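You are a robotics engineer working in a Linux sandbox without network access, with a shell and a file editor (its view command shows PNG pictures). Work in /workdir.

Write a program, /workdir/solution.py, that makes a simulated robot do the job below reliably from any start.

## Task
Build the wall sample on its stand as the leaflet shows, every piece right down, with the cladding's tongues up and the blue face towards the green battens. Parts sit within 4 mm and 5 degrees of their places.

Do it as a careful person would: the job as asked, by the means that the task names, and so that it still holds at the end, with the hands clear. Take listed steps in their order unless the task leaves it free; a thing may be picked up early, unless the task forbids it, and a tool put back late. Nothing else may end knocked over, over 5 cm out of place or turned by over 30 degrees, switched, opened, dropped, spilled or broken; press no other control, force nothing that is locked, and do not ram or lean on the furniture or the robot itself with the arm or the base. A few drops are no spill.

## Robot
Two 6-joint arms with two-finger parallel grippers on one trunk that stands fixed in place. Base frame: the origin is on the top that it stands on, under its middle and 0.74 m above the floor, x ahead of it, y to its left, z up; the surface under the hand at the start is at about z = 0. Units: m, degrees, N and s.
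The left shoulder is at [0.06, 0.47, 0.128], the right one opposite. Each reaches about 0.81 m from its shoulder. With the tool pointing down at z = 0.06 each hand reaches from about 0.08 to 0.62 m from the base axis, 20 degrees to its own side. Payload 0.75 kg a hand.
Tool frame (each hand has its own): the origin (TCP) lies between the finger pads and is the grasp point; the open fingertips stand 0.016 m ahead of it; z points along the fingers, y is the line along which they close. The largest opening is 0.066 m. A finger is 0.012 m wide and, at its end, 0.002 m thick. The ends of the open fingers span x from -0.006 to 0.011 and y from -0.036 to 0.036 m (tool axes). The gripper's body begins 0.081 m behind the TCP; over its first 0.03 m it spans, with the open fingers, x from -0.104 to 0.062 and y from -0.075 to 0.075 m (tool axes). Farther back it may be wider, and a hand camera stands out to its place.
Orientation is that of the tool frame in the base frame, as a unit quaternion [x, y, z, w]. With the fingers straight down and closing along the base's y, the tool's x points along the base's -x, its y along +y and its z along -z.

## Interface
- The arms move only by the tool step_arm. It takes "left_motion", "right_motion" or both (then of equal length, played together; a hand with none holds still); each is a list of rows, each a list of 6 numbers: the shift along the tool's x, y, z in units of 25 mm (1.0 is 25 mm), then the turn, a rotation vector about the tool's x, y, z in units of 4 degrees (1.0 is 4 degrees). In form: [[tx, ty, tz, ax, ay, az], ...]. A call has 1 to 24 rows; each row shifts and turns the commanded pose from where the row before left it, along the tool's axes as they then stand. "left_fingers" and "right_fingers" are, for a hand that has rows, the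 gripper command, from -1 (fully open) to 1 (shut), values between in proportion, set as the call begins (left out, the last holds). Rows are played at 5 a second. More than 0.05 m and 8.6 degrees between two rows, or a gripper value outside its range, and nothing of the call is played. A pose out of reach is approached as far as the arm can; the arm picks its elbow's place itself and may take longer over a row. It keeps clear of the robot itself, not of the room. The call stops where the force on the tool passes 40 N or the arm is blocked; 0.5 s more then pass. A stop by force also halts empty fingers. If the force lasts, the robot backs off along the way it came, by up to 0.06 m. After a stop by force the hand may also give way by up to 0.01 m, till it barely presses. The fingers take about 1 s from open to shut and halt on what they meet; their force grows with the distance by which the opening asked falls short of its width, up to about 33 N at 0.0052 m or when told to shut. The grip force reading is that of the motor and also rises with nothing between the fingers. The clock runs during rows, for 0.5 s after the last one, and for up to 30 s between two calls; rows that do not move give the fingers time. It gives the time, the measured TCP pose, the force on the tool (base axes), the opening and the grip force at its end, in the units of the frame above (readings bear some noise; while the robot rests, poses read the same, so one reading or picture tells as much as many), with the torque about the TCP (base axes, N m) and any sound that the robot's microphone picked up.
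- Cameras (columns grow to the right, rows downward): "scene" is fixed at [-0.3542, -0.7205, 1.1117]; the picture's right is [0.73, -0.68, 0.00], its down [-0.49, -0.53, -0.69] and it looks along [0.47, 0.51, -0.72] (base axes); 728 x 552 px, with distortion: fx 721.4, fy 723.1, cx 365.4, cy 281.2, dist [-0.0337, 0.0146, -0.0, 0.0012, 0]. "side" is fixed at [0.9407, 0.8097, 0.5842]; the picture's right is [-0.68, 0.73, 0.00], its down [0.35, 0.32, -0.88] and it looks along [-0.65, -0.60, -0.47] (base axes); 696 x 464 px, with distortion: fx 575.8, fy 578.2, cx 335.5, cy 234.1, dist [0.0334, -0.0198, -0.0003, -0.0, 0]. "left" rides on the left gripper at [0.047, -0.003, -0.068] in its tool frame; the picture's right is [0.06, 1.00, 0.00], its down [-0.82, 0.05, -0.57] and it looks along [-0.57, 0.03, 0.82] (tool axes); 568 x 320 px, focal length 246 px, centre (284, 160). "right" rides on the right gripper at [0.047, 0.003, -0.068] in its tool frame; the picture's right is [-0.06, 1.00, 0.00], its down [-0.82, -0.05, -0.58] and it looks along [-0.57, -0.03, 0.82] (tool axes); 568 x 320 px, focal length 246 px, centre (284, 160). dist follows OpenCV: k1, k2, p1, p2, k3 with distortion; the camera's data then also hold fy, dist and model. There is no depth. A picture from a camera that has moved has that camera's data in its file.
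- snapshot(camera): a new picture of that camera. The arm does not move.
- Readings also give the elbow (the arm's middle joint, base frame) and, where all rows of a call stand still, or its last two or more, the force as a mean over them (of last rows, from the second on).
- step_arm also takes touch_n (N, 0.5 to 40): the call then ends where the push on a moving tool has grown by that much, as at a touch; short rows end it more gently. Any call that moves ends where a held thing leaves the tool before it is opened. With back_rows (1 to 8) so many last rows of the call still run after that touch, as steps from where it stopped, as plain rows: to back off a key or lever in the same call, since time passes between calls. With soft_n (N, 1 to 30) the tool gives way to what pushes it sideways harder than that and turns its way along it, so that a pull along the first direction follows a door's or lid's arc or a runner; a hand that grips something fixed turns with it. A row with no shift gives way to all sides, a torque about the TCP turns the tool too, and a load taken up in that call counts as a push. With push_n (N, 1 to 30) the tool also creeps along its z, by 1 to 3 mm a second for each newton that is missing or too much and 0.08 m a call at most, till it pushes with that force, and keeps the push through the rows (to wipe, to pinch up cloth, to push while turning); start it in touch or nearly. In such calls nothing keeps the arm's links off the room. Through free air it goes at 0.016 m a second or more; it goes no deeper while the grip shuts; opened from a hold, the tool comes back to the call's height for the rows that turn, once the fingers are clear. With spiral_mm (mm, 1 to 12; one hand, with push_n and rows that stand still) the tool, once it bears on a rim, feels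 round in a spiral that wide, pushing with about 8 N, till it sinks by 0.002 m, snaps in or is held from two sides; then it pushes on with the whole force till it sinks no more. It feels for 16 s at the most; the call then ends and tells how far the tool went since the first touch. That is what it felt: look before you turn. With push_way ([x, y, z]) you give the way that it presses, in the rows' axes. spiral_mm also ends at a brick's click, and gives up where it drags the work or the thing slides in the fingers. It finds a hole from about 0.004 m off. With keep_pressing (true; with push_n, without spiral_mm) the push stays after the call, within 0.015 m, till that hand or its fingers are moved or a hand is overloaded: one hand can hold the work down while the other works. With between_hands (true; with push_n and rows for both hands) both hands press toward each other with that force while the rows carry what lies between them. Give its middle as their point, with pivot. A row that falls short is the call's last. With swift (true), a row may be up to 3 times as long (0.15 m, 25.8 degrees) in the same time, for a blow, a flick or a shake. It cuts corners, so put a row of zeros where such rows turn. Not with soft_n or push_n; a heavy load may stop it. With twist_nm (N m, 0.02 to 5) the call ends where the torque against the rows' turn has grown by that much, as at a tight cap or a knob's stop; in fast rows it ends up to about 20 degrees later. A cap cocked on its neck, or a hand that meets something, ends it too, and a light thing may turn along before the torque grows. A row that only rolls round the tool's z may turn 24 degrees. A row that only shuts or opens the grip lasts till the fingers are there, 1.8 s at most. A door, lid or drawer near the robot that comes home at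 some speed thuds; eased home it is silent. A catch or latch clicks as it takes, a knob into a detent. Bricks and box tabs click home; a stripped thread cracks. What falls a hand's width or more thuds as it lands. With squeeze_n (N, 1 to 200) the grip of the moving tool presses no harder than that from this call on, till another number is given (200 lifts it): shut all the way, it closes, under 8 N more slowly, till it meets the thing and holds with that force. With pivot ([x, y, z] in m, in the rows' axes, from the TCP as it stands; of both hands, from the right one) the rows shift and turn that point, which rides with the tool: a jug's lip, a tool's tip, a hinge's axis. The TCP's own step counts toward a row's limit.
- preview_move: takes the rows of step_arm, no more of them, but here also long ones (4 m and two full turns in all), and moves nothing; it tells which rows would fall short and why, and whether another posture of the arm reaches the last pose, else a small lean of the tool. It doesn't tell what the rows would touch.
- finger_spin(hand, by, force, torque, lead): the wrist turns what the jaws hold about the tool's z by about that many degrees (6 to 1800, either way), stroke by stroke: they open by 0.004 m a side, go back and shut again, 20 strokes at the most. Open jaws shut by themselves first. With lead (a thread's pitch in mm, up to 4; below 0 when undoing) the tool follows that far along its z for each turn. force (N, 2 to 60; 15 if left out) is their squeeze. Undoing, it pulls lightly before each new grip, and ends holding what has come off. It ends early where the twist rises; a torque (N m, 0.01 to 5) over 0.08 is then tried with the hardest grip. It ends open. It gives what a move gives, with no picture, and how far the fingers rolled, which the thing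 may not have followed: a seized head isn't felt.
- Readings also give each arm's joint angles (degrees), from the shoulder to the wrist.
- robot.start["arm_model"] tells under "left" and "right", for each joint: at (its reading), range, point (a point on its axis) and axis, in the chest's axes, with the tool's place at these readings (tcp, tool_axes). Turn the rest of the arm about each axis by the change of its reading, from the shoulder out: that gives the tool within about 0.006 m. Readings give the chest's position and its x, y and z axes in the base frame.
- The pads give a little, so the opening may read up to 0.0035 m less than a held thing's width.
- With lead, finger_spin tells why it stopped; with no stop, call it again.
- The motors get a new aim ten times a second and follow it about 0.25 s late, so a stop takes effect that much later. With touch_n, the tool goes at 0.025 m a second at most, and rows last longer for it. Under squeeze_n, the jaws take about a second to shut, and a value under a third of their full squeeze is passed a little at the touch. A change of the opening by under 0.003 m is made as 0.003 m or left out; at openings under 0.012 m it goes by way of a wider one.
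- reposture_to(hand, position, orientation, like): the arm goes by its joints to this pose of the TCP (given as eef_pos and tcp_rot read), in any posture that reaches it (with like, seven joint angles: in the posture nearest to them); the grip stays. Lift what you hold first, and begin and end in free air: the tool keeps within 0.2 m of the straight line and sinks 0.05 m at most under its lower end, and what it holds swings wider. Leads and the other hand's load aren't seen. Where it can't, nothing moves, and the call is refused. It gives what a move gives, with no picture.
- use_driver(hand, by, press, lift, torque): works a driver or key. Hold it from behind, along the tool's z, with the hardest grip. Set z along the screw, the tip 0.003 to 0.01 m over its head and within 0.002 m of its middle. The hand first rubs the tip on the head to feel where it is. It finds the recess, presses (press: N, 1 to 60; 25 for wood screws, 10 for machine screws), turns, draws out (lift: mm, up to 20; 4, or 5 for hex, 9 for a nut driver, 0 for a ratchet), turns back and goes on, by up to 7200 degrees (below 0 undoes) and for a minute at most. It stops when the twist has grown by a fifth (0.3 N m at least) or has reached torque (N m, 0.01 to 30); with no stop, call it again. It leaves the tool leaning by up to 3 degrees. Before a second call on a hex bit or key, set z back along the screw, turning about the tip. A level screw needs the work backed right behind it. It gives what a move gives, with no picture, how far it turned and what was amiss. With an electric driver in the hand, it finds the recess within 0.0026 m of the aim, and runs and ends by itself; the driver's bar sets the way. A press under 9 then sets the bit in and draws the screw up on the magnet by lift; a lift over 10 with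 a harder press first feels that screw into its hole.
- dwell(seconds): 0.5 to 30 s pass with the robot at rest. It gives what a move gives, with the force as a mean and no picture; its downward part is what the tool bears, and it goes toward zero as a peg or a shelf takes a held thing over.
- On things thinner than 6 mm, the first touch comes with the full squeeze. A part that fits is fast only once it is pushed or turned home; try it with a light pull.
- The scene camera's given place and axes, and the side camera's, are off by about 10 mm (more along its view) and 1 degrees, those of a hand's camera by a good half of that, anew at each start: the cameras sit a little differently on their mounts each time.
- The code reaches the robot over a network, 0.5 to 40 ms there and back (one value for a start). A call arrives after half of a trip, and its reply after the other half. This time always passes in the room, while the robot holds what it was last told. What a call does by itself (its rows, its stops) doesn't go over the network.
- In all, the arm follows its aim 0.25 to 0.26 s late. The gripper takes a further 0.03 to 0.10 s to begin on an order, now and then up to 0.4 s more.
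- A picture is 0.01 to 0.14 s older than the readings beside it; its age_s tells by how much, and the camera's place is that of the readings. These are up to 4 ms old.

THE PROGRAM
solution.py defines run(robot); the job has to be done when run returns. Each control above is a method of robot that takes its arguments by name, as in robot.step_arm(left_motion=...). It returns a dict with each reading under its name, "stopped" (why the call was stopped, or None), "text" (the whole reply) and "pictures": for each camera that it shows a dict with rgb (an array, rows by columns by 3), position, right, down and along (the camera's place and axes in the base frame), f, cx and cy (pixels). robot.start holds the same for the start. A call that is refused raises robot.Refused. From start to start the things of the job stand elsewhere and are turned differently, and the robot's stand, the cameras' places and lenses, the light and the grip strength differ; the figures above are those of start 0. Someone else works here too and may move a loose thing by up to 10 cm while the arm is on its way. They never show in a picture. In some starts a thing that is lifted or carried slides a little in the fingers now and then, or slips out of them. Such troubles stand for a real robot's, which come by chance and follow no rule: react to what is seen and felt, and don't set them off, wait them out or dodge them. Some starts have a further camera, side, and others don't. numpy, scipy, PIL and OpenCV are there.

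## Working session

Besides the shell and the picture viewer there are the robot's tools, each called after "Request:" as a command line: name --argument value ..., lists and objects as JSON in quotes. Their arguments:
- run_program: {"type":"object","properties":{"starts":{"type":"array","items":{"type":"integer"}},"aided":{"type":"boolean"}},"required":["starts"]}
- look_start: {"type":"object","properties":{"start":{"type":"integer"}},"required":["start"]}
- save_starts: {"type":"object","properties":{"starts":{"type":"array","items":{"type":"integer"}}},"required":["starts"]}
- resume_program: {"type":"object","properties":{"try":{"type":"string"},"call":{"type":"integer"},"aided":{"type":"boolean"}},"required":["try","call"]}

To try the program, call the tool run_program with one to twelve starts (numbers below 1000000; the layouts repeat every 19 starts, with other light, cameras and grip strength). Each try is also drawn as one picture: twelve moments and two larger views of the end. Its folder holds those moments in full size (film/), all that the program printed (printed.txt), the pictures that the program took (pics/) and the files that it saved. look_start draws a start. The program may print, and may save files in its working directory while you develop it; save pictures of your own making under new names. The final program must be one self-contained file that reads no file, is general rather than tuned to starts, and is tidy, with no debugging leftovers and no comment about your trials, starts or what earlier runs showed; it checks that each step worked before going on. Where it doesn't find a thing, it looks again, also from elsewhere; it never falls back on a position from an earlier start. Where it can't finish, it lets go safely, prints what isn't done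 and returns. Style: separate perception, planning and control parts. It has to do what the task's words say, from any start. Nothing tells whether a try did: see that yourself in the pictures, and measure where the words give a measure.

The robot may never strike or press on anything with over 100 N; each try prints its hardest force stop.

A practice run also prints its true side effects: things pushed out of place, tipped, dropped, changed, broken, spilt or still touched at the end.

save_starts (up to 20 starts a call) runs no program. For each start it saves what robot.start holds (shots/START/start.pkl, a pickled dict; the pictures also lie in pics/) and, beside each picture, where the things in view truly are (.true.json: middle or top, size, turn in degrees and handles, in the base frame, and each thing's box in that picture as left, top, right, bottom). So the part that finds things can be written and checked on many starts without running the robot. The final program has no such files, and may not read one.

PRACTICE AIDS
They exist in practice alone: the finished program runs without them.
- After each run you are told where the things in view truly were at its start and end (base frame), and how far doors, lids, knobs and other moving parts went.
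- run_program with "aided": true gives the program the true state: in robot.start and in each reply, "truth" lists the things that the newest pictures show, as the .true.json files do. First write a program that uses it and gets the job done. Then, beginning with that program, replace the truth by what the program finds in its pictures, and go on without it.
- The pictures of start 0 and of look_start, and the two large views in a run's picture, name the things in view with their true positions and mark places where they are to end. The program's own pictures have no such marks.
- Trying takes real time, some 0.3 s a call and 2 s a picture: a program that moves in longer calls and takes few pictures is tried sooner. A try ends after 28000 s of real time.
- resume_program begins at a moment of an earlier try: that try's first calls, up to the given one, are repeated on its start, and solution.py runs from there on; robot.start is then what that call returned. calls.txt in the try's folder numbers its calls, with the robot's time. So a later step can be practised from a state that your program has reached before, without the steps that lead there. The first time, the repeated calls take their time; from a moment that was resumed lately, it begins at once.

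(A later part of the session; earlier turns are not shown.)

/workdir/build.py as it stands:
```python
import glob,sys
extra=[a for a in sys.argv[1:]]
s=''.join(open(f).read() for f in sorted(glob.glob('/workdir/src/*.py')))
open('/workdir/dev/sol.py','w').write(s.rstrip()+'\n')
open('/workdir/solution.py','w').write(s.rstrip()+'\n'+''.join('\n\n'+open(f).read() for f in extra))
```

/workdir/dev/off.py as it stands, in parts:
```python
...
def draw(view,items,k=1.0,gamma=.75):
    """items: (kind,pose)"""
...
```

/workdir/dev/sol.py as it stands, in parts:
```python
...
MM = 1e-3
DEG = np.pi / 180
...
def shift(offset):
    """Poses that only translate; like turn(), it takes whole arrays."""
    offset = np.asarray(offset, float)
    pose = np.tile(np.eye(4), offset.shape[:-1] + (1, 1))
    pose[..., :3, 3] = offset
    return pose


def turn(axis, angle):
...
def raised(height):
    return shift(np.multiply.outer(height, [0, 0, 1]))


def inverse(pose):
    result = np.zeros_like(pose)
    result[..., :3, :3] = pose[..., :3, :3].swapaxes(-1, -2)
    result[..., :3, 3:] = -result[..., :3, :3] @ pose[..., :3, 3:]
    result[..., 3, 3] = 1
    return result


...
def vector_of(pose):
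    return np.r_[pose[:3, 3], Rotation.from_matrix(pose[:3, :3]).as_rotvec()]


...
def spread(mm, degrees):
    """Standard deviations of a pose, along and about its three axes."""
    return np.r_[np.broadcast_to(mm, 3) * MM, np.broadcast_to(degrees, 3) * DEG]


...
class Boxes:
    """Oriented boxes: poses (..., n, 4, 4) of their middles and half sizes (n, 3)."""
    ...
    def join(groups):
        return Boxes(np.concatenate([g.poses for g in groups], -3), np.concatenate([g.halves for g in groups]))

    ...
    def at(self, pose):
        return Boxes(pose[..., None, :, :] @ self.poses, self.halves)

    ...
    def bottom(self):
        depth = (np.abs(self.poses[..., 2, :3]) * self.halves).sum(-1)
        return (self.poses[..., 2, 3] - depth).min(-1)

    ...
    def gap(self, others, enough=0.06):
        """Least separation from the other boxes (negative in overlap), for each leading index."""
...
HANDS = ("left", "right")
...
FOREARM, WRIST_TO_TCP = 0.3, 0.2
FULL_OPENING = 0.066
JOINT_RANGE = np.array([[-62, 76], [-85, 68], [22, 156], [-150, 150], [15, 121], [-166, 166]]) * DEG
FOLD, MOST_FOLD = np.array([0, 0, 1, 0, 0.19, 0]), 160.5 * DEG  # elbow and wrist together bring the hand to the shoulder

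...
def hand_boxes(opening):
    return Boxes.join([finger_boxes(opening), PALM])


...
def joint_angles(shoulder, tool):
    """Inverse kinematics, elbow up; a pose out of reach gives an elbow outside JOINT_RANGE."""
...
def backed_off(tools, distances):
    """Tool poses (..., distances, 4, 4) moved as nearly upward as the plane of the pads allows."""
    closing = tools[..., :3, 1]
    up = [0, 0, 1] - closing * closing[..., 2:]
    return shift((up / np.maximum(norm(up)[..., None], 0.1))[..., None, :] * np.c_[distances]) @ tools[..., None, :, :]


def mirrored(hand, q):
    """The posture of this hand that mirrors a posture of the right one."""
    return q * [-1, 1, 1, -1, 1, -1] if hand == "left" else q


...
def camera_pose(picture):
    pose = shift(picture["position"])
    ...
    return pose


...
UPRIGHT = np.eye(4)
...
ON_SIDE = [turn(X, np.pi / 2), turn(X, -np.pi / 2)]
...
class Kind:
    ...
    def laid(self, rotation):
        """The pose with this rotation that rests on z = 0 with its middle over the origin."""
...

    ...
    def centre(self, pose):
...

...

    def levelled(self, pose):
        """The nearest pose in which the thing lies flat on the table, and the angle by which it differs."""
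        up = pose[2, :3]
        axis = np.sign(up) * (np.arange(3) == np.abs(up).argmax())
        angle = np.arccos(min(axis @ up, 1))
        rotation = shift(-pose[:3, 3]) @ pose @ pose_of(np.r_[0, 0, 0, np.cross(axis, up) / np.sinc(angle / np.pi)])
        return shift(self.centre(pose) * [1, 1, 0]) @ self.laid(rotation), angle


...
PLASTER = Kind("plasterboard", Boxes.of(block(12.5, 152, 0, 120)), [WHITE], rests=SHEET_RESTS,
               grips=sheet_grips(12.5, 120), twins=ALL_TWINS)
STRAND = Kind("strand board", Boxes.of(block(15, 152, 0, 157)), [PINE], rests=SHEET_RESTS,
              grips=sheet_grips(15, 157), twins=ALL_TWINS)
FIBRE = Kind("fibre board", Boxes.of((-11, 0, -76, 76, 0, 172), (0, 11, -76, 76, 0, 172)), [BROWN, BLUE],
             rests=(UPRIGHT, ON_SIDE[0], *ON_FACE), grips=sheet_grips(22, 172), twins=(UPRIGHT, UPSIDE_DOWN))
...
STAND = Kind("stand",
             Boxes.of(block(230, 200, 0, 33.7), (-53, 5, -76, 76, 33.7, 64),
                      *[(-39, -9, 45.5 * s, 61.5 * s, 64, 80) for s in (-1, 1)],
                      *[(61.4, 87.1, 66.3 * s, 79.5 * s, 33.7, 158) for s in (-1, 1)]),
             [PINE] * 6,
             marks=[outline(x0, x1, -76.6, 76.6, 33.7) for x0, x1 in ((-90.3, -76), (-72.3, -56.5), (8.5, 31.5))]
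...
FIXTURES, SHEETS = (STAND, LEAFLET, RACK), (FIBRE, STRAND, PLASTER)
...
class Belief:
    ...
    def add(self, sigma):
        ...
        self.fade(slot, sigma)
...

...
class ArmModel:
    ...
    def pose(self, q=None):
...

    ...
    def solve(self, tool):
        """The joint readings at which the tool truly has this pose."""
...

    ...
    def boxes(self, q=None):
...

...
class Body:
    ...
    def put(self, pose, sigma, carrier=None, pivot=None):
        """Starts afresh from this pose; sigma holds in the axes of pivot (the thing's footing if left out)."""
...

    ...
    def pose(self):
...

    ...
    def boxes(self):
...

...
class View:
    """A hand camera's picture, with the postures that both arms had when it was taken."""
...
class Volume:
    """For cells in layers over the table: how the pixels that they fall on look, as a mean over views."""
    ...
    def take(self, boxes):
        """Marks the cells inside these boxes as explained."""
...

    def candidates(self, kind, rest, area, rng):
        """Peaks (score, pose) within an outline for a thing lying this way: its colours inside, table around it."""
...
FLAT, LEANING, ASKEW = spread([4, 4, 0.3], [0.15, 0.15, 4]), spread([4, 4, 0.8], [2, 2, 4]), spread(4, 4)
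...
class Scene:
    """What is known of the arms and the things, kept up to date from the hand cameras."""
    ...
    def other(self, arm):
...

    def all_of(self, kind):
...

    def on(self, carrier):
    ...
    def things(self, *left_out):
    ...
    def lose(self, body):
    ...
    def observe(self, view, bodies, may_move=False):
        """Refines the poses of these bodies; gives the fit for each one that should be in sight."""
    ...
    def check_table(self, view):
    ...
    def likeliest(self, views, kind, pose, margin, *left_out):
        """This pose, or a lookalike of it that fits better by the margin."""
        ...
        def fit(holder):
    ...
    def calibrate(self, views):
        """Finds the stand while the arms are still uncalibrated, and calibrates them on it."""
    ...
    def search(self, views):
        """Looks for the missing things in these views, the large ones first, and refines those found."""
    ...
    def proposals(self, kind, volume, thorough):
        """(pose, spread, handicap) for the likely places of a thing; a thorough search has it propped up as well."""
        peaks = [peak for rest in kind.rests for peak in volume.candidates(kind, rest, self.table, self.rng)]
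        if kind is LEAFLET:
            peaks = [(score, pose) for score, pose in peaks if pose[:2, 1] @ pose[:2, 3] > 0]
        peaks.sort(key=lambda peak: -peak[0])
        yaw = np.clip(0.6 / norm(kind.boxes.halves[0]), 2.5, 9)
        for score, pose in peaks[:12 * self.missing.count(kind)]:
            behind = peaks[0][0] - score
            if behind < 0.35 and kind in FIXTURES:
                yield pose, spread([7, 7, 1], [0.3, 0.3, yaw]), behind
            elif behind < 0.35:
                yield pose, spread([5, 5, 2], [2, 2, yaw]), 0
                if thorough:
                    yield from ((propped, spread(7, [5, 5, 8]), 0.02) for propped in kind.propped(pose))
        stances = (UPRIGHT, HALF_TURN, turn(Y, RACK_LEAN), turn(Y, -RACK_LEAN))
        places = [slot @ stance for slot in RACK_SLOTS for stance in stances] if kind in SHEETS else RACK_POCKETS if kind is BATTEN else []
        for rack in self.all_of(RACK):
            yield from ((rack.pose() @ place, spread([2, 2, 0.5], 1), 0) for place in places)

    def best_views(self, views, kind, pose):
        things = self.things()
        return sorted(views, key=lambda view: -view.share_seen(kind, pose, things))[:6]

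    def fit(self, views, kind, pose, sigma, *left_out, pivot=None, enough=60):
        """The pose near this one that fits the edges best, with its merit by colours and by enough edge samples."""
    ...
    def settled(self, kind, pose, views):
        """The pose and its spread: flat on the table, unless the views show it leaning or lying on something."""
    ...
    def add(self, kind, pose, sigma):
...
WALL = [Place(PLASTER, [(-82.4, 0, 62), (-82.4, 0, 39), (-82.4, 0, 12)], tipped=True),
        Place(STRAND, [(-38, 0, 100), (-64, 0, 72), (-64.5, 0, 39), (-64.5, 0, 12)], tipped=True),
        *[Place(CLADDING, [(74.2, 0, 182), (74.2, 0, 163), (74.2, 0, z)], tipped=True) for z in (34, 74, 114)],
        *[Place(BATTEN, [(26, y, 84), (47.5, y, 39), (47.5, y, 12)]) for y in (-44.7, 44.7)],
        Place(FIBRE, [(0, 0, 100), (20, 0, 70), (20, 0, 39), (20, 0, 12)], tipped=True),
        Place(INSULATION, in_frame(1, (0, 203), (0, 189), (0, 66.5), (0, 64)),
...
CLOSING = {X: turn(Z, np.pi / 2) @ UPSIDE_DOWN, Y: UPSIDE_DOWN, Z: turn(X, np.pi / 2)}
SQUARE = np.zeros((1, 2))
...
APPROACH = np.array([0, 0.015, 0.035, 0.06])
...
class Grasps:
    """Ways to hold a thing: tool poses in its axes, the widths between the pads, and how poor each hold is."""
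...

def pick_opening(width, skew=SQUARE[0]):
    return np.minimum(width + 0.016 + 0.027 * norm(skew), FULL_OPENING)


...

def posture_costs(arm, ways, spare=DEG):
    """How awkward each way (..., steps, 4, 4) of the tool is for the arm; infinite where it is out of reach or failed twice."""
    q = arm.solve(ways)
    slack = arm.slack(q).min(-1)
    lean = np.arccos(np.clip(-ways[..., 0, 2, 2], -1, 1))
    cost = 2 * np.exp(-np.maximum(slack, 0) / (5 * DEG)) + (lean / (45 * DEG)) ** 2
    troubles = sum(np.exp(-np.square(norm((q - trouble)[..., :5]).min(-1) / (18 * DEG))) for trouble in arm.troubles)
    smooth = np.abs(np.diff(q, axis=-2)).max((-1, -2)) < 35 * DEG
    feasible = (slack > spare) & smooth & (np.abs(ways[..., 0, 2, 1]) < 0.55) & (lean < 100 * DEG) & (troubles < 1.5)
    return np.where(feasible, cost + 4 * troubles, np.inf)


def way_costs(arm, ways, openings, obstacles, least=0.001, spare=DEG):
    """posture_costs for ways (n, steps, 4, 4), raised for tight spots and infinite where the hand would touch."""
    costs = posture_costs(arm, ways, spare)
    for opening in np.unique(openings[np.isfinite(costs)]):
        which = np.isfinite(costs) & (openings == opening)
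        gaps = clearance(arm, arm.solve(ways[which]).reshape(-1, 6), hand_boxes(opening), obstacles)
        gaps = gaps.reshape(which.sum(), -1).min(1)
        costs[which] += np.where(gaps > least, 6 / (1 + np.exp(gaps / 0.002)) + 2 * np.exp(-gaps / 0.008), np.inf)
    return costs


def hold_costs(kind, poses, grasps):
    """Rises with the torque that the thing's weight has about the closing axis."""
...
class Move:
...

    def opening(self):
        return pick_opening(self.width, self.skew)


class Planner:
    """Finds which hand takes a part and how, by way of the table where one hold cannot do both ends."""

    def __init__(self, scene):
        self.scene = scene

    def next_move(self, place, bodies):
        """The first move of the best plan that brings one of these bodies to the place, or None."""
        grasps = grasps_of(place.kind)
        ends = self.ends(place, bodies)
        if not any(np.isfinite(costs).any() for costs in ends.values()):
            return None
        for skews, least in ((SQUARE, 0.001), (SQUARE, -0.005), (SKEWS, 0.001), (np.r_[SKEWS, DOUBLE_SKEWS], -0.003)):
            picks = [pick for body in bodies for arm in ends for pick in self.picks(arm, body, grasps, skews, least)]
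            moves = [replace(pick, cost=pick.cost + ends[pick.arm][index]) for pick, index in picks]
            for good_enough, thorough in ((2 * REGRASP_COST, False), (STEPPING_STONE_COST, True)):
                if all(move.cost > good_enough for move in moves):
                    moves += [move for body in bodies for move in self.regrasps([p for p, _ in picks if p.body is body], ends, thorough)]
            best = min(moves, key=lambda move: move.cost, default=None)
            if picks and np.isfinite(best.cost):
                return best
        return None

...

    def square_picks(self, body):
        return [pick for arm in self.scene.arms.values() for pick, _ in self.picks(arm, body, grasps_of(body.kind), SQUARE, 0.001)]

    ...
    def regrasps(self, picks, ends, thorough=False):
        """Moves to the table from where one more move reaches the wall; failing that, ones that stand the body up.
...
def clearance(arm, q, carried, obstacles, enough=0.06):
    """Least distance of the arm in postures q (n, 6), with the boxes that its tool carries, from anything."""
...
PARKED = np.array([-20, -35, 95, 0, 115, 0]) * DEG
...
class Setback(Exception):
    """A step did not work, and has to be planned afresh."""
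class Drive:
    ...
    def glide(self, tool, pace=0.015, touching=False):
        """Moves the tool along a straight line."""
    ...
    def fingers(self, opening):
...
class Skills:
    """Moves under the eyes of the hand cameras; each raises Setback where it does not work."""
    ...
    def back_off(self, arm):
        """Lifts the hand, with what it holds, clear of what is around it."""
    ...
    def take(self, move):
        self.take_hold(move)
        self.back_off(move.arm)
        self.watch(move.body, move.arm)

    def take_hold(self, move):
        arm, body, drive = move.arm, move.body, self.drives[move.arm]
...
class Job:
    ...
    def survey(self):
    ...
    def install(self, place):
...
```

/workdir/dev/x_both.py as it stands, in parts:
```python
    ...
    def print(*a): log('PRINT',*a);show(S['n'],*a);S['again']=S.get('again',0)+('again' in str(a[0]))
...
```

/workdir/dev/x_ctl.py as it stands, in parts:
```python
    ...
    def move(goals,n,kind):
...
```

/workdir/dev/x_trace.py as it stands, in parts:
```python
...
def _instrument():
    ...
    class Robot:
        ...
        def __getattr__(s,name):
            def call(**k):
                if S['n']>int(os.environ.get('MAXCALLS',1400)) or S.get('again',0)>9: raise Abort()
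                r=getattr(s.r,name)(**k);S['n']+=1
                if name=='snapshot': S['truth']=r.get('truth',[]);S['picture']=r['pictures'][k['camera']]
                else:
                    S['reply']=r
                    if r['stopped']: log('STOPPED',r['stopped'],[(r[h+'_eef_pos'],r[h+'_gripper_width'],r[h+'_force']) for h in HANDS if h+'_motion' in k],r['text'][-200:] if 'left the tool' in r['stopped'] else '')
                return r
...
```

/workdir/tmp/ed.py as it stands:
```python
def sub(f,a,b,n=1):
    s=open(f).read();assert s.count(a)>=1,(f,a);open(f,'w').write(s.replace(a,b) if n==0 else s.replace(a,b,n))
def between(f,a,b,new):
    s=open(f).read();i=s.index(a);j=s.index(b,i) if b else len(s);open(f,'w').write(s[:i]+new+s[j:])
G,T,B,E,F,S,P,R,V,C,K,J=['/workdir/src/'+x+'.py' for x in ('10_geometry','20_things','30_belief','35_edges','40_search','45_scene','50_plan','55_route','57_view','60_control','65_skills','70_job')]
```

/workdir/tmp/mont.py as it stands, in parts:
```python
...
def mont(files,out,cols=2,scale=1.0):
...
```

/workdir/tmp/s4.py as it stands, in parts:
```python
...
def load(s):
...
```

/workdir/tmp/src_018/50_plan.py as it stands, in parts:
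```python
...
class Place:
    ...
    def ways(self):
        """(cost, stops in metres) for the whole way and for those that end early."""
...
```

```bash
cd /workdir && cat runs/029_start157/pics/164_left.json && cat > tmp/f0.py <<'E'
import sys,json;sys.path[:0]=['/workdir/dev','/workdir/tmp']
from off import *
def pics(run,lo,hi):
    for f in sorted(glob.glob(f'/workdir/runs/{run}/pics/*.png')):
        n,h=os.path.basename(f)[:-4].split('_')
        if lo<=int(n)<=hi and h in HANDS:
            p=json.load(open(f[:-4]+'.json'));p['rgb']=cv2.imread(f)[...,::-1].copy();yield int(n),h,p
def views_of(S,run,lo,hi,opening=0.066):
    V=[]
    for n,h,p in pics(run,lo,hi):
        a=S.arms[h];o=S.other(a);o.q=mirrored(o.hand,PARKED)
        a.q=joint_angles(a.shoulder,camera_pose(p)@inverse(a.nominal_mount));a.opening=opening
        V.append(View(p,a,o))
    for a in S.arms.values(): a.q=mirrored(a.hand,PARKED)
    return V
E
cat > tmp/f1.py <<'E'
from f0 import *
st=pickle.load(open('/workdir/shots/157/start.pkl','rb'));S=Scene(st)
V=views_of(S,'029_start157',8,78);t=time.time()
S.calibrate(V);S.search(V);print(time.time()-t,S.missing)
for b in S.bodies: print(b.kind.name,vector_of(b.pose())/spread(1,1))
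stand=S.all_of(STAND)[0];S.all_of(PLASTER)[0].put(stand.pose()@WALL[0].pose(),spread(1,1),stand)
S.lose(S.all_of(STRAND)[0])
pickle.dump(S,open('/workdir/tmp/scene157.pkl','wb'))
V=views_of(S,'029_start157',164,211)
mont([draw(v,[(b.kind,b.pose()) for b in S.bodies]) for v in V[:9]],'/workdir/tmp/a.png',3)
E
cd tmp && python3 f1.py
```

```text
{"position": [0.3784, 0.5408, 0.4727], "right": [-0.9142, -0.3845, 0.1285], "down": [-0.3915, 0.9195, -0.0339], "along": [-0.1051, -0.0813, -0.9911], "f": 245.5, "cx": 284.0, "cy": 160.0, "age_s": 0.03}52.36401677131653 []
stand [227.77 126.44  -0.09  -0.05   0.23 -71.04]
rack [282.84 404.23   0.07   0.     0.    89.6 ]
leaflet [ 607.46  158.42    0.03   -0.29    0.03 -104.13]
plasterboard [282.24 371.62   6.52   0.71   1.02 -90.47]
fibre board [281.86 309.01   6.2   -0.31   0.09 -90.33]
strand board [282.75 429.92   7.01   5.73   6.22 -90.34]
top plate [ 179.59 -284.95    0.74    0.13    0.05   27.55]
batten [502.51 440.25  -0.2   -0.02   0.04 -17.04]
insulation block [ 510.26 -188.05    0.      0.05    0.01   93.41]
stud [411.65 -24.53   0.56   0.05   0.11  92.98]
batten [319.14 580.28   0.03   0.16  -0.02 141.7 ]
stud [419.22 155.12   0.17   0.14   0.11 176.77]
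cladding board [220.37 -51.67  -0.83  -0.02   0.1   89.83]
cladding board [318.75 -96.32  -0.71  -0.03   0.08  92.69]
cladding board [ 186.02 -143.15   -0.15    0.05    0.09   94.77]
```

View /workdir/tmp/a.png

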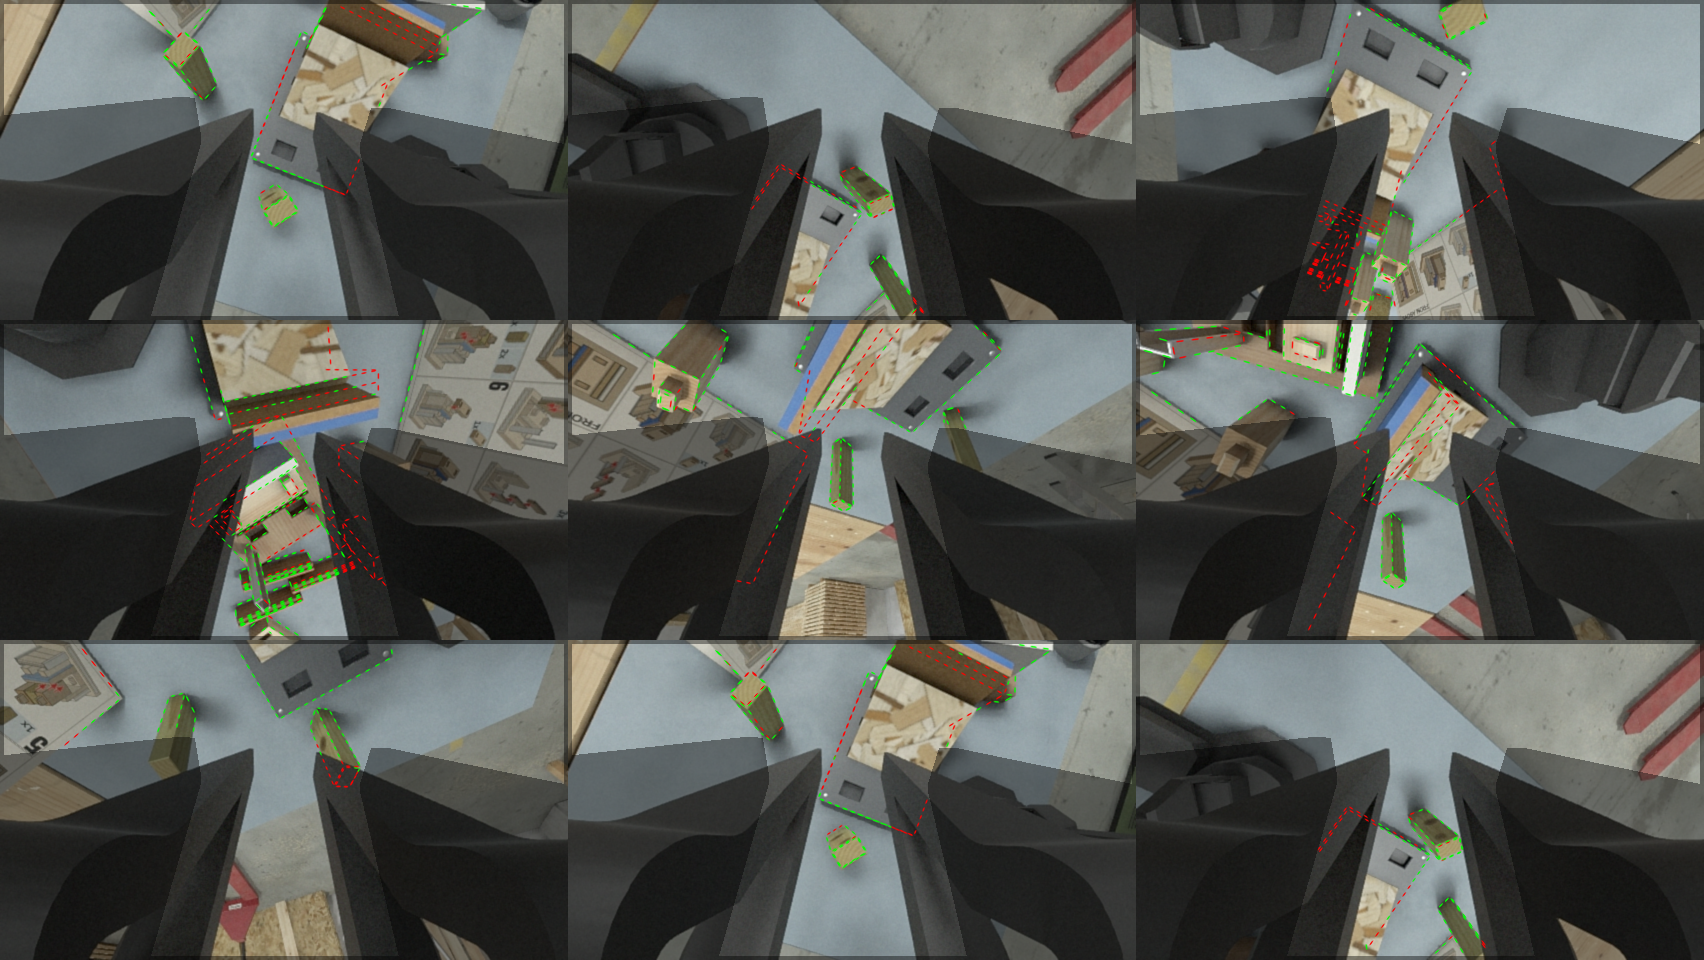

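```bash
cd /workdir/tmp && cat > f2.py <<'E'
from f0 import *
from s4 import load
S=load(157);S.lost=[];U=spread(1,1)
V=views_of(S,'029_start157',164,182,0.022)
for v in V: S.check_table(v)
print([k.name for k in S.missing])
fb=S.all_of(FIBRE)[0]
print(vector_of(fb.pose())/U)
p=S.likeliest(S.best_views(V,FIBRE,fb.pose()),FIBRE,fb.pose(),0.05,fb);print(vector_of(p)/U);fb.put(p,LEANING)
t=time.time();vol=Volume(V)
for b in S.bodies: vol.take(b.boxes())
peaks=[]
for r,rest in enumerate((UPRIGHT,ON_SIDE[0])):
  for lean in (20,35,50,65,78,90):
    for g in (0,24):
        R=raised(g*MM)@STRAND.laid(turn(Y,lean*DEG)@rest)
        peaks+=[(s,r,lean,g,p) for s,p in vol.candidates(STRAND,R,S.table,S.rng)]
print(time.time()-t)
peaks.sort(key=lambda p:-p[0]);out=[]
for s,r,lean,g,p in peaks[:24]:
    t=time.time();m,q=S.fit(S.best_views(V,STRAND,p),STRAND,p,spread(7,[5,5,6]))
    out.append((m,q));print(round(s,2),r,lean,g,STRAND.centre(p)/MM,'->',round(m,2),STRAND.centre(q)/MM,q[2,:3],round(time.time()-t,1))
m,q=max(out,key=lambda o:o[0]);q,sig=S.settled(STRAND,q,V);print(STRAND.centre(q)/MM,q[2,:3],STRAND.boxes.at(q).gap(S.things()))
S.add(STRAND,q,sig)
for v in V: S.observe(v,S.on(None))
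pickle.dump(S,open('/workdir/tmp/scene1157.pkl','wb'))
mont([draw(v,[(b.kind,b.pose()) for b in S.bodies]) for v in V[:6]],'/workdir/tmp/a.png',3)
E
python3 f2.py
```

```text
['strand board']
[281.96 292.84   5.97   1.71   2.42 -90.38]
[281.96 292.84   5.97   1.71   2.42 -90.38]
17.426360845565796
0.87 0 35 24 [708.   508.    92.61] -> 0.44 [706.15 508.52  88.37] [-0.65  0.05  0.76] 0.1
0.84 1 35 24 [712.   520.    90.56] -> 0.41 [712.7  509.94  82.64] [-0.63  0.77  0.03] 0.1
0.7 0 50 24 [296.  368.   80.2] -> 0.3 [285.93 376.98  74.31] [-0.79 -0.11  0.61] 0.1
0.69 0 35 0 [724.   520.    68.61] -> 0.33 [725.26 517.86  66.05] [-0.65  0.08  0.76] 0.1
0.68 1 50 24 [288.  364.   78.6] -> 0.37 [284.12 370.58  67.52] [-0.79  0.62  0.01] 0.1
0.68 1 65 24 [272.   372.    62.92] -> 0.34 [281.5  370.5   65.52] [-0.85  0.53  0.01] 0.1
0.67 1 35 24 [288.   388.    90.56] -> 0.3 [285.   376.81  71.1 ] [-0.77  0.64 -0.01] 0.3
0.67 0 65 24 [284.   372.    63.97] -> 0.62 [282.3  374.28  68.18] [-0.8 -0.   0.6] 0.1
0.67 1 20 24 [724.   576.    97.98] -> 0.29 [738.23 580.94  95.4 ] [-0.3   0.95  0.01] 0.0
0.67 0 20 24 [724.   560.   100.33] -> 0.3 [732.1  559.95  97.19] [-0.36  0.02  0.93] 0.0
0.66 1 35 0 [728.   508.    66.56] -> 0.46 [729.25 500.91  61.17] [-0.65  0.76  0.01] 0.1
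0.66 0 35 24 [296.   368.    92.61] -> 0.17 [290.36 364.5   90.15] [-0.59 -0.01  0.81] 0.1
0.66 0 50 24 [704.  580.   80.2] -> 0.17 [707.14 588.73  77.07] [-0.7  -0.06  0.71] 0.1
0.65 1 20 24 [292.   164.    97.98] -> 0.19 [293.53 162.33  97.24] [-0.27  0.96 -0.04] 0.1
0.65 1 50 24 [284.  364.   78.6] -> 0.38 [281.97 372.94  67.19] [-0.82  0.58  0.03] 0.1
0.65 1 35 24 [272.   368.    90.56] -> 0.19 [284.71 375.95  91.96] [-0.57  0.82 -0.04] 0.1
0.64 0 50 24 [700.  628.   80.2] -> 0.27 [707.9  628.96  75.86] [-0.73 -0.09  0.68] 0.1
0.64 1 65 24 [288.   372.    62.92] -> 0.36 [283.96 372.95  64.47] [-0.83  0.56  0.01] 0.1
0.63 1 50 24 [712.  576.   78.6] -> 0.21 [714.67 589.07  70.51] [-0.74  0.67 -0.06] 0.1
0.63 0 50 24 [276.  384.   80.2] -> 0.59 [282.35 373.41  68.7 ] [-0.8  -0.    0.61] 0.1
0.63 1 90 24 [296.  372.   31.5] -> 0.32 [283.67 363.65  29.47] [-0.99 -0.11 -0.  ] 0.1
0.62 1 20 24 [256.   356.    97.98] -> 0.11 [275.92 346.39  96.27] [-0.46  0.89  0.05] 0.1
0.62 0 50 24 [720.  516.   80.2] -> 0.34 [721.86 520.65  87.26] [-0.75  0.04  0.66] 0.1
0.62 1 20 24 [288.   372.    97.98] -> 0.14 [272.29 361.01  92.95] [-0.33  0.94  0.04] 0.1
[282.25 373.4   68.52] [-0.8   0.    0.61] -0.009022833916830716
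```

View /workdir/tmp/a.png

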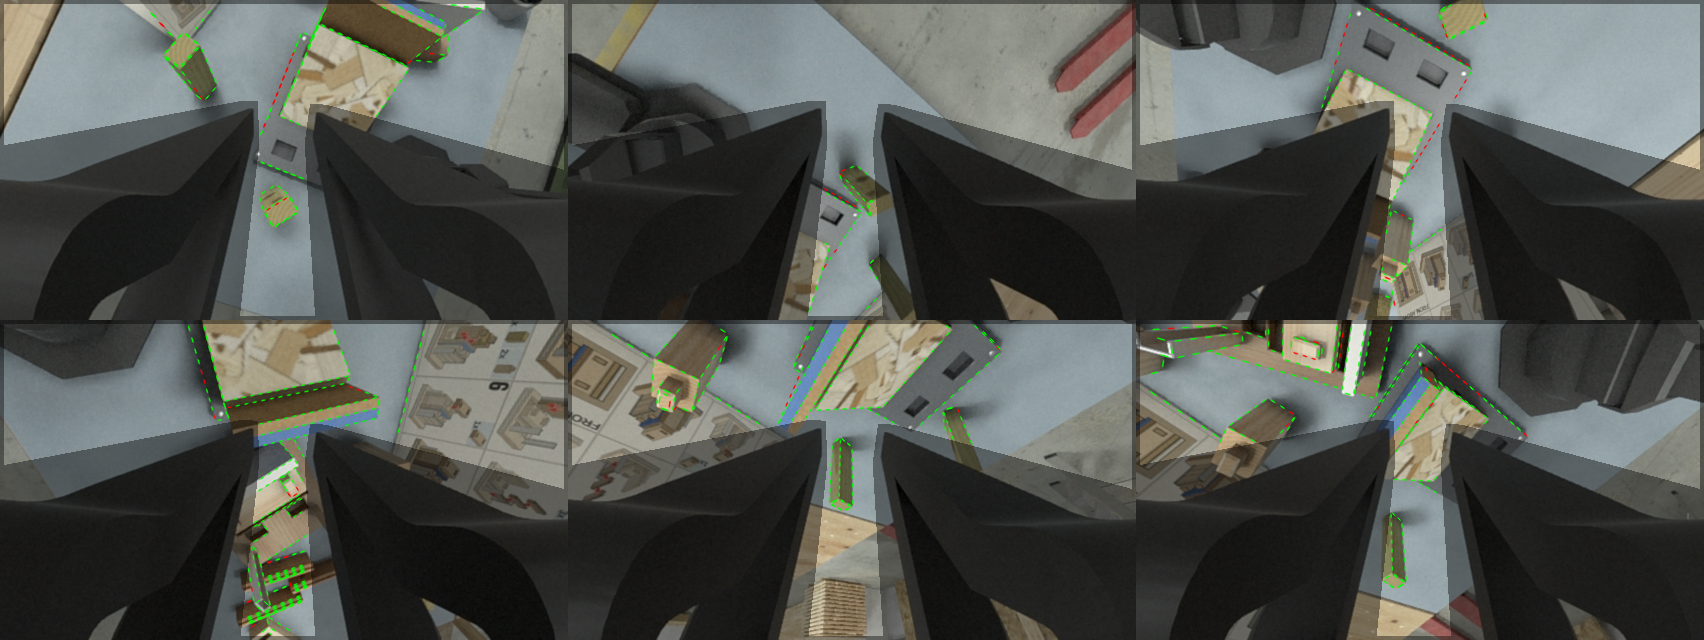

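```bash
cd /workdir/tmp && cat > e30.py <<'E'
from ed import *
sub(G,'''    """Tool poses (..., distances, 4, 4) moved as nearly upward as the plane of the pads allows."""
    closing = tools[..., :3, 1]
    up = [0, 0, 1] - closing * closing[..., 2:]
''','''    """Tool poses (..., distances, 4, 4) moved as nearly upward as the plane of the pads allows, or backward where that lies flat."""
    closing = tools[..., :3, 1]
    up = [0, 0, 1] - closing * closing[..., 2:] - 12 * np.maximum(np.abs(closing[..., 2:]) - PADS_UPRIGHT, 0) * tools[..., :3, 2]
''')
sub(G,'''FULL_OPENING = 0.066
''','''FULL_OPENING = 0.066
PADS_UPRIGHT = 0.55  # the closing axis rises by no more than this while the pads count as upright
''')
sub(T,'''    def levelled(self, pose):''','''    def toppled(self):
        """Like rests, for a sheet that has fallen over and leans or lies on something."""
        sides = (-1, 1)[:len(set(self.colours))]
        return [raised(ground * MM) @ self.laid(turn(Y, side * lean * DEG) @ edge) for edge in (UPRIGHT, ON_SIDE[0]) for side in sides
                for lean, ground in ((20, 6), (35, 0), (35, 24), (50, 0), (50, 24), (65, 0), (65, 24), (78, 0), (78, 20), (90, 24))]

    def levelled(self, pose):''')
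sub(S,'''            yield from ((rack.pose() @ place, spread([2, 2, 0.5], 1), 0) for place in places)
''','''            yield from ((rack.pose() @ place, spread([2, 2, 0.5], 1), 0) for place in places)
        for sheet in [body for body in self.lost if body.kind is kind and kind in SHEETS and thorough]:
            around = kind.centre(sheet.pose())[:2] + 0.2 * np.array([[(-1, -1)], [(1, -1)], [(1, 1)], [(-1, 1)]])
            peaks = [peak for rest in kind.toppled() for peak in volume.candidates(kind, rest, around, self.rng)]
            yield from ((pose, spread(7, [5, 5, 6]), 0.02) for _, pose in sorted(peaks, key=lambda peak: -peak[0])[:60])
''')
sub(P,'''def posture_costs(arm, ways, spare=DEG):''','''def posture_costs(arm, ways, spare=DEG, steepest=PADS_UPRIGHT):''')
sub(P,'''(np.abs(ways[..., 0, 2, 1]) < 0.55)''','''(np.abs(ways[..., 0, 2, 1]) < steepest)''')
sub(P,'''def way_costs(arm, ways, openings, obstacles, least=0.001, spare=DEG):''','''def way_costs(arm, ways, openings, obstacles, least=0.001, spare=DEG, steepest=PADS_UPRIGHT):''')
sub(P,'''    costs = posture_costs(arm, ways, spare)
    for opening''','''    costs = posture_costs(arm, ways, spare, steepest)
    for opening''')
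sub(P,'''def pick_opening(''','''@cache
def rim_grasps(kind):
    """Holds all round a sheet: the grasps, the same ones pitched about the sheet's rim, their pitches and their openings."""
    thickness, halves = kind.grips[0][1] * MM, np.array([kind.boxes.halves[0, Y], kind.height / 2])
    face, edge, along, depth, tilt, flip, pitch = (values.ravel() for values in np.meshgrid(
        range(2), range(4), np.linspace(-0.8, 0.8, 7), (0.004, 0.014), range(-45, 46, 15), (0, 180), (0, 12, 24, 34, 44)))
    rim = (shift(kind.middle) @ turn(Z, face * np.pi) @ turn(X, edge * np.pi / 2)
           @ shift(np.c_[np.full(len(edge), -thickness / 2), along * halves[edge % 2], halves[1 - edge % 2]]))
    tools = shift([thickness / 2, 0, 0]) @ raised(-depth) @ CLOSING[X] @ turn(Y, tilt * DEG) @ turn(Z, flip * DEG)
    gap = thickness / np.cos(pitch * DEG) + (depth + 0.016) * np.tan(pitch * DEG)
    pitched = rim @ turn(Y, pitch * DEG) @ shift(np.outer(gap - thickness, [0.5, 0, 0])) @ tools
    grasps = Grasps(rim @ tools, np.full(len(edge), thickness), pitch / 12 + 1.5 * (depth < 0.01) + np.abs(tilt) / 45)
    return grasps, pitched, pitch * DEG, np.minimum(gap + 0.014, FULL_OPENING)


def pick_opening(''')
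sub(P,'''    def opening(self):
        return pick_opening(self.width, self.skew)
''','''    def opening(self):
        return pick_opening(self.width, self.skew)


@dataclass
class Pinch(Move):
    """Takes a toppled sheet by its rim, with the hand pitched. The lift lets the sheet swing square with the pads."""
    pitched: np.ndarray = None
    gape: float = 0
    lift: np.ndarray = None

    def tool(self):
        return self.body.pose() @ self.pitched

    def opening(self):
        return self.gape
''')
sub(P,'''            return None
        for skews, least in ((SQUARE''','''            return None
        if place.kind in SHEETS and abs(bodies[0].pose()[2, Z]) < 0.9:
            moves = [move for thorough in (False, True) for move in self.regrasps(list(self.pinches(bodies[0])), ends, thorough)]
            return min(moves, key=lambda move: move.cost, default=None)
        for skews, least in ((SQUARE''')
sub(P,'''    def square_picks(self, body):''','''    def pinches(self, body):
        """Each way in which an arm can take a toppled sheet and lift it clear of what it rests on."""
        kind, pose, others = body.kind, body.pose(), self.scene.things(body)
        grasps, pitched, pitches, openings = rim_grasps(kind)
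        tools, upper_face = pose @ pitched, pose[:3, X] * np.sign(pose[2, X])
        squared = tools @ inverse(grasps.tools)
        lifts = shift(2.2 * (kind.centre(pose) - kind.centre(squared)) + 0.02 * upper_face + [0, 0, 0.04])
        held = kind.boxes.at(lifts @ squared)
        free = (np.minimum(held.gap(others), held.bottom()) > 0.008) & ((kind.centre(pose) - kind.centre(squared)) @ upper_face > -MM)
        for arm in self.scene.arms.values():
            costs = way_costs(arm, backed_off(tools, APPROACH), openings, Boxes.join([others, body.boxes()]), steepest=1)
            costs += way_costs(arm, np.stack([(tools + lifts @ tools) / 2, lifts @ tools], 1), grasps.widths, others, steepest=1) / 4
            costs += grasps.costs + hold_costs(kind, squared, grasps)
            for i in np.flatnonzero(free & np.isfinite(costs)):
                yield Pinch(costs[i], arm, body, UPRIGHT, grasps.tools[i], grasps.widths[i], np.array([0, pitches[i]]),
                            pitched=pitched[i], gape=openings[i], lift=lifts[i])

    def square_picks(self, body):''')
sub(K,'''        self.take_hold(move)
        self.back_off(move.arm)
        self.watch''','''        self.take_hold(move)
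        if isinstance(move, Pinch):
            self.drives[move.arm].glide(move.lift @ move.arm.pose(), 0.008)
        self.back_off(move.arm)
        self.watch''')
E
python3 e30.py && cat > f3.py <<'E'
from f0 import *
from s4 import load
S=load(1157);S.lost=[];U=spread(1,1);P=Planner(S);b=S.all_of(STRAND)[0]
for o in S.bodies: print(o.kind.name,vector_of(o.pose())/U)
t=time.time();ps=sorted(P.pinches(b),key=lambda p:p.cost);print(len(ps),time.time()-t)
for p in ps[:12]: print(p.arm.hand,round(p.cost,1),p.skew/DEG,p.grasp[:3,3]/MM,p.tool()[:3,3]/MM,p.tool()[:3,2],p.lift[:3,3]/MM)
t=time.time();m=P.next_move(WALL[1],[b]);print(time.time()-t,m and (m.cost,m.skew/DEG,m.grasp[:3,3]/MM,m.spot[:3,3]/MM,(m.spot@m.grasp)[:3,2]))
E
python3 f3.py
```

```text
stand [227.84 125.76   0.23  -0.09   0.21 -71.05]
rack [282.82 403.97   0.05   0.     0.03  89.57]
leaflet [ 607.1   158.19   -0.05   -0.34    0.03 -104.  ]
plasterboard [201.12 203.69  12.39  -0.09   0.21 -71.05]
fibre board [280.53 303.31   6.61   4.15   5.72 -90.52]
top plate [ 179.43 -285.3     0.77    0.14    0.05   27.54]
batten [502.77 439.9   -0.57   0.02   0.06 -17.02]
insulation block [ 510.21 -188.39   -0.01    0.05    0.03   93.41]
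stud [411.59 -24.84   0.56   0.07   0.13  92.96]
batten [319.02 580.14  -0.     0.32  -0.04 141.71]
stud [419.24 154.89   0.15   0.16   0.11 176.81]
cladding board [220.27 -51.98  -0.8   -0.03   0.1   89.81]
cladding board [318.56 -96.64  -0.71  -0.03   0.09  92.69]
cladding board [ 185.89 -143.47   -0.12    0.07    0.1    94.78]
strand board [282.83 435.47  21.24  41.36  41.16 -83.47]
1 10.508848428726196
left 13.2 [ 0. 44.] [ 0.  62.  78.5] [331.02 372.94  69.15] [-0.62  0.04 -0.78] [ -8.13  68.49 130.22]
13.163270711898804 (np.float64(36.652402458753976), array([ 0., 44.]), array([ 0. , 62. , 78.5]), array([433.11, 512.91,   0.  ]), array([ 0.07, -0.86, -0.5 ]))
```

```bash
cd /workdir/tmp && cat > f4.py <<'E'
from f0 import *
from s4 import load
S=load(1157);S.lost=[];U=spread(1,1);P=Planner(S);body=S.all_of(STRAND)[0]
kind, pose, others = body.kind, body.pose(), S.things(body)
grasps, pitched, pitches, openings = rim_grasps(kind)
tools, upper_face = pose @ pitched, pose[:3, X] * np.sign(pose[2, X])
squared = tools @ inverse(grasps.tools)
lifts = shift(2.2 * (kind.centre(pose) - kind.centre(squared)) + 0.02 * upper_face + [0, 0, 0.04])
held = kind.boxes.at(lifts @ squared)
free = (np.minimum(held.gap(others), held.bottom()) > 0.008);up=((kind.centre(pose) - kind.centre(squared)) @ upper_face > -MM)
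print(len(tools),up.sum(),(free&up).sum())
arm=S.arms['left'];ways=backed_off(tools,APPROACH)
pc=np.isfinite(posture_costs(arm,ways,steepest=1))&up;print('reach',pc.sum())
q=arm.solve(ways)
own=np.array([hand_boxes(o).at(w).gap(body.boxes()).min() for o,w in zip(openings[pc],ways[pc])]);print('own',(own>0.001).sum())
oth=np.array([clearance(arm,qq,hand_boxes(o),others).min() for o,qq in zip(openings[pc],q[pc])]);print('others',(oth>0.001).sum(),((oth>0.001)&(own>0.001)).sum())
lc=way_costs(arm, np.stack([(tools + lifts @ tools) / 2, lifts @ tools], 1), grasps.widths, others, steepest=1)
for i,a,b in zip(np.flatnonzero(pc),own,oth):
    if b>0: print(grasps.tools[i][:3,3]/MM,round(pitches[i]/DEG),tools[i][:3,2],'own',round(a/MM,1),'oth',round(b/MM,1),free[i],round(lc[i],1),q[i,0]/DEG)
E
python3 f4.py | head -70
```

```text
7840 4704 4704
reach 1398
own 1215
others 10 10
[ 0.  62.  78.5] 44 [-0.62  0.04 -0.78] own 3.1 oth 1.1 True 1.5 [-13.82  19.57 103.58  -8.09  94.18 -76.87]
[ 0.  62.  78.5] 44 [-0.7  -0.19 -0.69] own 4.2 oth 1.5 True inf [ -7.04  22.31 103.2  -18.08  97.24 107.54]
[ 0.   72.   99.43] 34 [-0.72  0.11 -0.69] own 5.0 oth 6.5 True inf [-16.36  26.5   92.84  -7.56 106.06 105.93]
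[ 0.   72.   99.43] 44 [-0.62  0.04 -0.78] own 4.1 oth 1.7 True inf [-15.38  20.31  98.93  -9.12  97.88 101.29]
[ 0.   72.   99.43] 44 [-0.7  -0.19 -0.69] own 4.2 oth 18.6 True inf [ -8.8   22.67  99.07 -19.48 100.4  104.97]
[ 0.   62.   99.43] 44 [-0.7  -0.19 -0.69] own 4.2 oth 14.0 True inf [ -9.32  21.36 101.88 -19.75  98.84 105.03]
[  0.    72.   120.37] 44 [-0.62  0.04 -0.78] own 4.1 oth 8.4 True inf [-17.53  19.99  96.7  -10.51 100.12  99.  ]
[  0.    72.   120.37] 44 [-0.7  -0.19 -0.69] own 4.2 oth 10.6 True inf [-11.    21.94  97.47 -21.14 101.98 102.37]
[  0.    62.   120.37] 44 [-0.62  0.04 -0.78] own 4.1 oth 0.4 True inf [-18.25  18.67  99.39 -10.92  98.66  98.59]
[  0.    62.   120.37] 44 [-0.7  -0.19 -0.69] own 3.6 oth 3.2 True inf [-11.56  20.59 100.28 -21.41 100.44 -77.58]
[  0.    62.   120.37] 44 [-0.7  -0.19 -0.69] own 4.2 oth 3.2 True inf [-11.56  20.59 100.28 -21.41 100.44 102.42]
```

```bash
cd /workdir/tmp && cat > e31.py <<'E'
from ed import *
between(P,'    def pinches(self, body):','    def square_picks(self, body):','''    def pinches(self, body):
        """Each way in which an arm can take a toppled sheet and lift it clear of what it rests on."""
        kind, pose, others = body.kind, body.pose(), self.scene.things(body)
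        grasps, pitched, pitches, openings = rim_grasps(kind)
        tools, upper_face = pose @ pitched, pose[:3, X] * np.sign(pose[2, X])
        squared = tools @ inverse(grasps.tools)
        sag = kind.centre(pose) - kind.centre(squared)
        lifts = shift(2.2 * sag + 0.01 * upper_face + [0, 0, 0.022])
        held = kind.boxes.at(lifts @ squared)
        free = np.flatnonzero((np.minimum(held.gap(others), held.bottom()) > 0.005) & (sag @ upper_face > -MM))
        inward, outward = backed_off(tools[free], APPROACH), np.stack([(tools + lifts @ tools) / 2, lifts @ tools], 1)[free]
        for arm in self.scene.arms.values():
            costs = (way_costs(arm, inward, openings[free], Boxes.join([others, body.boxes()]), steepest=1)
                     + way_costs(arm, outward, grasps.widths[free], others, steepest=1) / 4
                     + (grasps.costs + hold_costs(kind, squared, grasps))[free])
            for cost, i in zip(costs[np.isfinite(costs)], free[np.isfinite(costs)]):
                yield Pinch(cost, arm, body, UPRIGHT, grasps.tools[i], grasps.widths[i], np.array([0, pitches[i]]),
                            pitched=pitched[i], gape=openings[i], lift=lifts[i])

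''')
E
python3 e31.py; python3 f3.py | tail -12
cat > ../dev/x_drop.py <<'E'
# ---- development: lets each sheet fall once, and goes on to the next when it stands again ----
def _drop():
    import os
    os.environ['MAXCALLS']='520'
    class Stands(Exception): pass
    dropped=[];take=Skills.take;nm=Planner.next_move;rng=np.random.default_rng()
    def take_and_drop(k,move):
        kind=move.body.kind
        if kind in dropped or kind not in SHEETS: return take(k,move)
        dropped.append(kind);k.take_hold(move);arm=move.arm;d=k.drives[arm]
        h,side,roll=rng.uniform(0.05,0.11),rng.choice([-1,1])*rng.uniform(0.01,0.018),rng.uniform(-5,5)*DEG
        print('DROP',kind.name,round(h/MM),round(side/MM),round(roll/DEG))
        d.glide(backed_off(arm.pose(),[h])[0]);d.glide(arm.pose()@shift([0,side,0])@turn(X,roll))
        d.fingers(move.width+0.012);d.fingers(0)
        raise Setback('dropped on purpose')
    def next_move(p,place,bodies):
        b=bodies[0];m=nm(p,place,bodies)
        if place.kind in dropped:
            print('LIES',b.kind.name,(b.kind.centre(b.pose())/MM).round(),b.pose()[2,:3].round(2).tolist(),type(m).__name__,'' if m is None else ((m.skew/DEG).round(),(m.grasp[:3,3]/MM).round(),round(m.cost)))
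            if m is not None and not isinstance(m,Pinch) and abs(b.pose()[2,2])>0.985 and b.boxes().bottom()<0.01: raise Stands()
        return m
    Skills.take=take_and_drop;Planner.next_move=next_move;Job.ATTEMPTS=5
    def build(j):
        j.survey()
        for place in WALL:
            if place.kind in SHEETS:
                try: j.install(place);print('RESULT',place.kind.name,'fitted');j.built.append(None)
                except Stands: print('RESULT',place.kind.name,'stands')
                except Unfinished as r: print('RESULT',place.kind.name,'FAILED',r)
    Job.build=build;Job.bring_stand_in_reach=lambda *a:None


_drop()
E
cd .. && sed -i "s/or S.get('again',0)>9/or S.get('again',0)>14/" dev/x_trace.py && python3 build.py dev/x_trace.py dev/x_drop.py && python3 -c "import solution" ; rm -rf st trace.txt ctl.pkl; cat dev/mock.py | head -50
```

```text
batten [319.02 580.14  -0.     0.32  -0.04 141.71]
stud [419.24 154.89   0.15   0.16   0.11 176.81]
cladding board [220.27 -51.98  -0.8   -0.03   0.1   89.81]
cladding board [318.56 -96.64  -0.71  -0.03   0.09  92.69]
cladding board [ 185.89 -143.47   -0.12    0.07    0.1    94.78]
strand board [282.83 435.47  21.24  41.36  41.16 -83.47]
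4 2.7150168418884277
left 8.8 [ 0. 44.] [  0.    62.   120.37] [330.79 339.59  94.45] [-0.7  -0.19 -0.69] [ -8.19  62.45 104.26]
left 12.9 [ 0. 44.] [ 0.  62.  78.5] [331.02 372.94  69.15] [-0.7  -0.19 -0.69] [ -8.19  62.45 104.26]
left 13.1 [ 0. 44.] [ 0.  62.  78.5] [331.02 372.94  69.15] [-0.62  0.04 -0.78] [ -8.19  62.45 104.26]
left 13.2 [ 0. 44.] [ 0.   72.   99.43] [341.48 358.27  84.55] [-0.62  0.04 -0.78] [-15.52  67.13 110.36]
9.761767387390137 (np.float64(33.48783282670474), array([ 0., 44.]), array([  0.  ,  62.  , 120.37]), array([431.32, 506.64,   0.  ]), array([ 0.1 , -0.96, -0.26]))
"""Runs the job on a perfect kinematic robot with perfect perception: tests planning only."""
import sys;sys.path[:0]=['/workdir/dev','/workdir/tmp']
from s4 import *
import traceback
class Mock:
    Refused=RuntimeError
    def __init__(s,start):
        s.start=start;s.pose={h:read_pose(start,h) for h in HANDS};s.open={h:.066 for h in HANDS};s.calls=0;s.pics=0;s.rows=0;s.width=0;s.worst=[]
    def step_arm(s,**k):
        s.calls+=1
        for h in HANDS:
            if f'{h}_motion' in k:
                for r in k[f'{h}_motion']: s.pose[h]=s.pose[h]@pose_of(np.array(r)*Drive.ROW_UNITS);s.rows+=1
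            if f'{h}_fingers' in k: s.open[h]=max(.033*(1-k[f'{h}_fingers']),s.width)
        r=dict(stopped=None,text='')
        for h in HANDS: r.update({f'{h}_eef_pos':s.pose[h][:3,3],f'{h}_tcp_rot':Rotation.from_matrix(s.pose[h][:3,:3]).as_quat(),f'{h}_gripper_width':s.open[h]})
        return r
def work(s,verbose=False):
    D=survey_log(s);R=Mock(D['start']);S=load(s);S.lost=[];S.rng=np.random.default_rng(int(os.environ.get('SEED',0)));out=[f'{s}:'];t0=time.time()
    sol.Scene=lambda start:S
    sol.print=lambda *a:out.append('<<'+' '.join(map(str,a))+'>>')
    Drive.PLAY=Drive.PLAY_BY_REACH=np.zeros(6)
    Drive.press=lambda d,tool,f:d.glide(tool)
    J=Job(R);K=J.skills
    for a in K.arms:
        a.q=mirrored(a.hand,PARKED);R.pose[a.hand]=link_frames(a.shoulder,a.q)[-1];K.drives[a].aim=R.pose[a.hand]
    def picture(arm):
        R.pics+=1;v=View(D['start']['pictures'][arm.hand],arm,S.other(arm));return imagined(v,arm.q)
    K.picture=picture;S.observe=lambda *a,**k:{};S.reconsider=S.find_held=lambda *a:None;J.survey=lambda:None;S.search=lambda v:[S.add(b.kind,b.pose(),FLAT) for b in list(S.lost)]
    K.tour=lambda stops:[picture(K.arms[0])]
    def fr(views,body,pose): body.put(pose,FLAT,body.carrier);return 1
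    S.find_released=fr
    g=K.grip
    def grip(m):
        R.width=m.width;g(m);R.width=0
        out.append(f"{m.body.kind.name[:2]}.{m.arm.hand[0].upper()}{m.width/MM:.0f}@{np.arccos(-m.tool()[2,2])/DEG:.0f}={m.cost:.0f}"+(f"~{(m.skew/DEG).round()}" if m.skew.any() else ""))
    K.grip=grip
    po=K.post_observer
    def post(body,way):
        po(body,way);o=S.other(body.carrier);st=S.all_of(STAND)[0]
        out.append('[%.1f%s%.0f]'%(expected_error(picture(o),body,st.pose()@way.stops[-1],st,S.things(body,st))/MM,'-|+'[1+int(np.sign(way.stops[-1][2,1]))],way.end[2,3]/MM))
    K.post_observer=post
    r0=sol.route
    def route(arm,a,b,carried,obs,*x):
        t=time.time();p=r0(arm,a,b,carried,obs,*x)
        if p is None or time.time()-t>3:
            pickle.dump((arm,a,b,carried,obs),open(f'/workdir/tmp/route_{s}_{R.calls}.pkl','wb'));out.append(f'(route {R.calls} {time.time()-t:.0f}s)')
        if p is None and os.environ.get('STOP'): raise Unfinished('route')
        if p is not None:
            P=np.array([a,*p]);g=clearance(arm,np.concatenate([np.linspace(u,v,40) for u,v in zip(P,P[1:])]),carried,obs)
```

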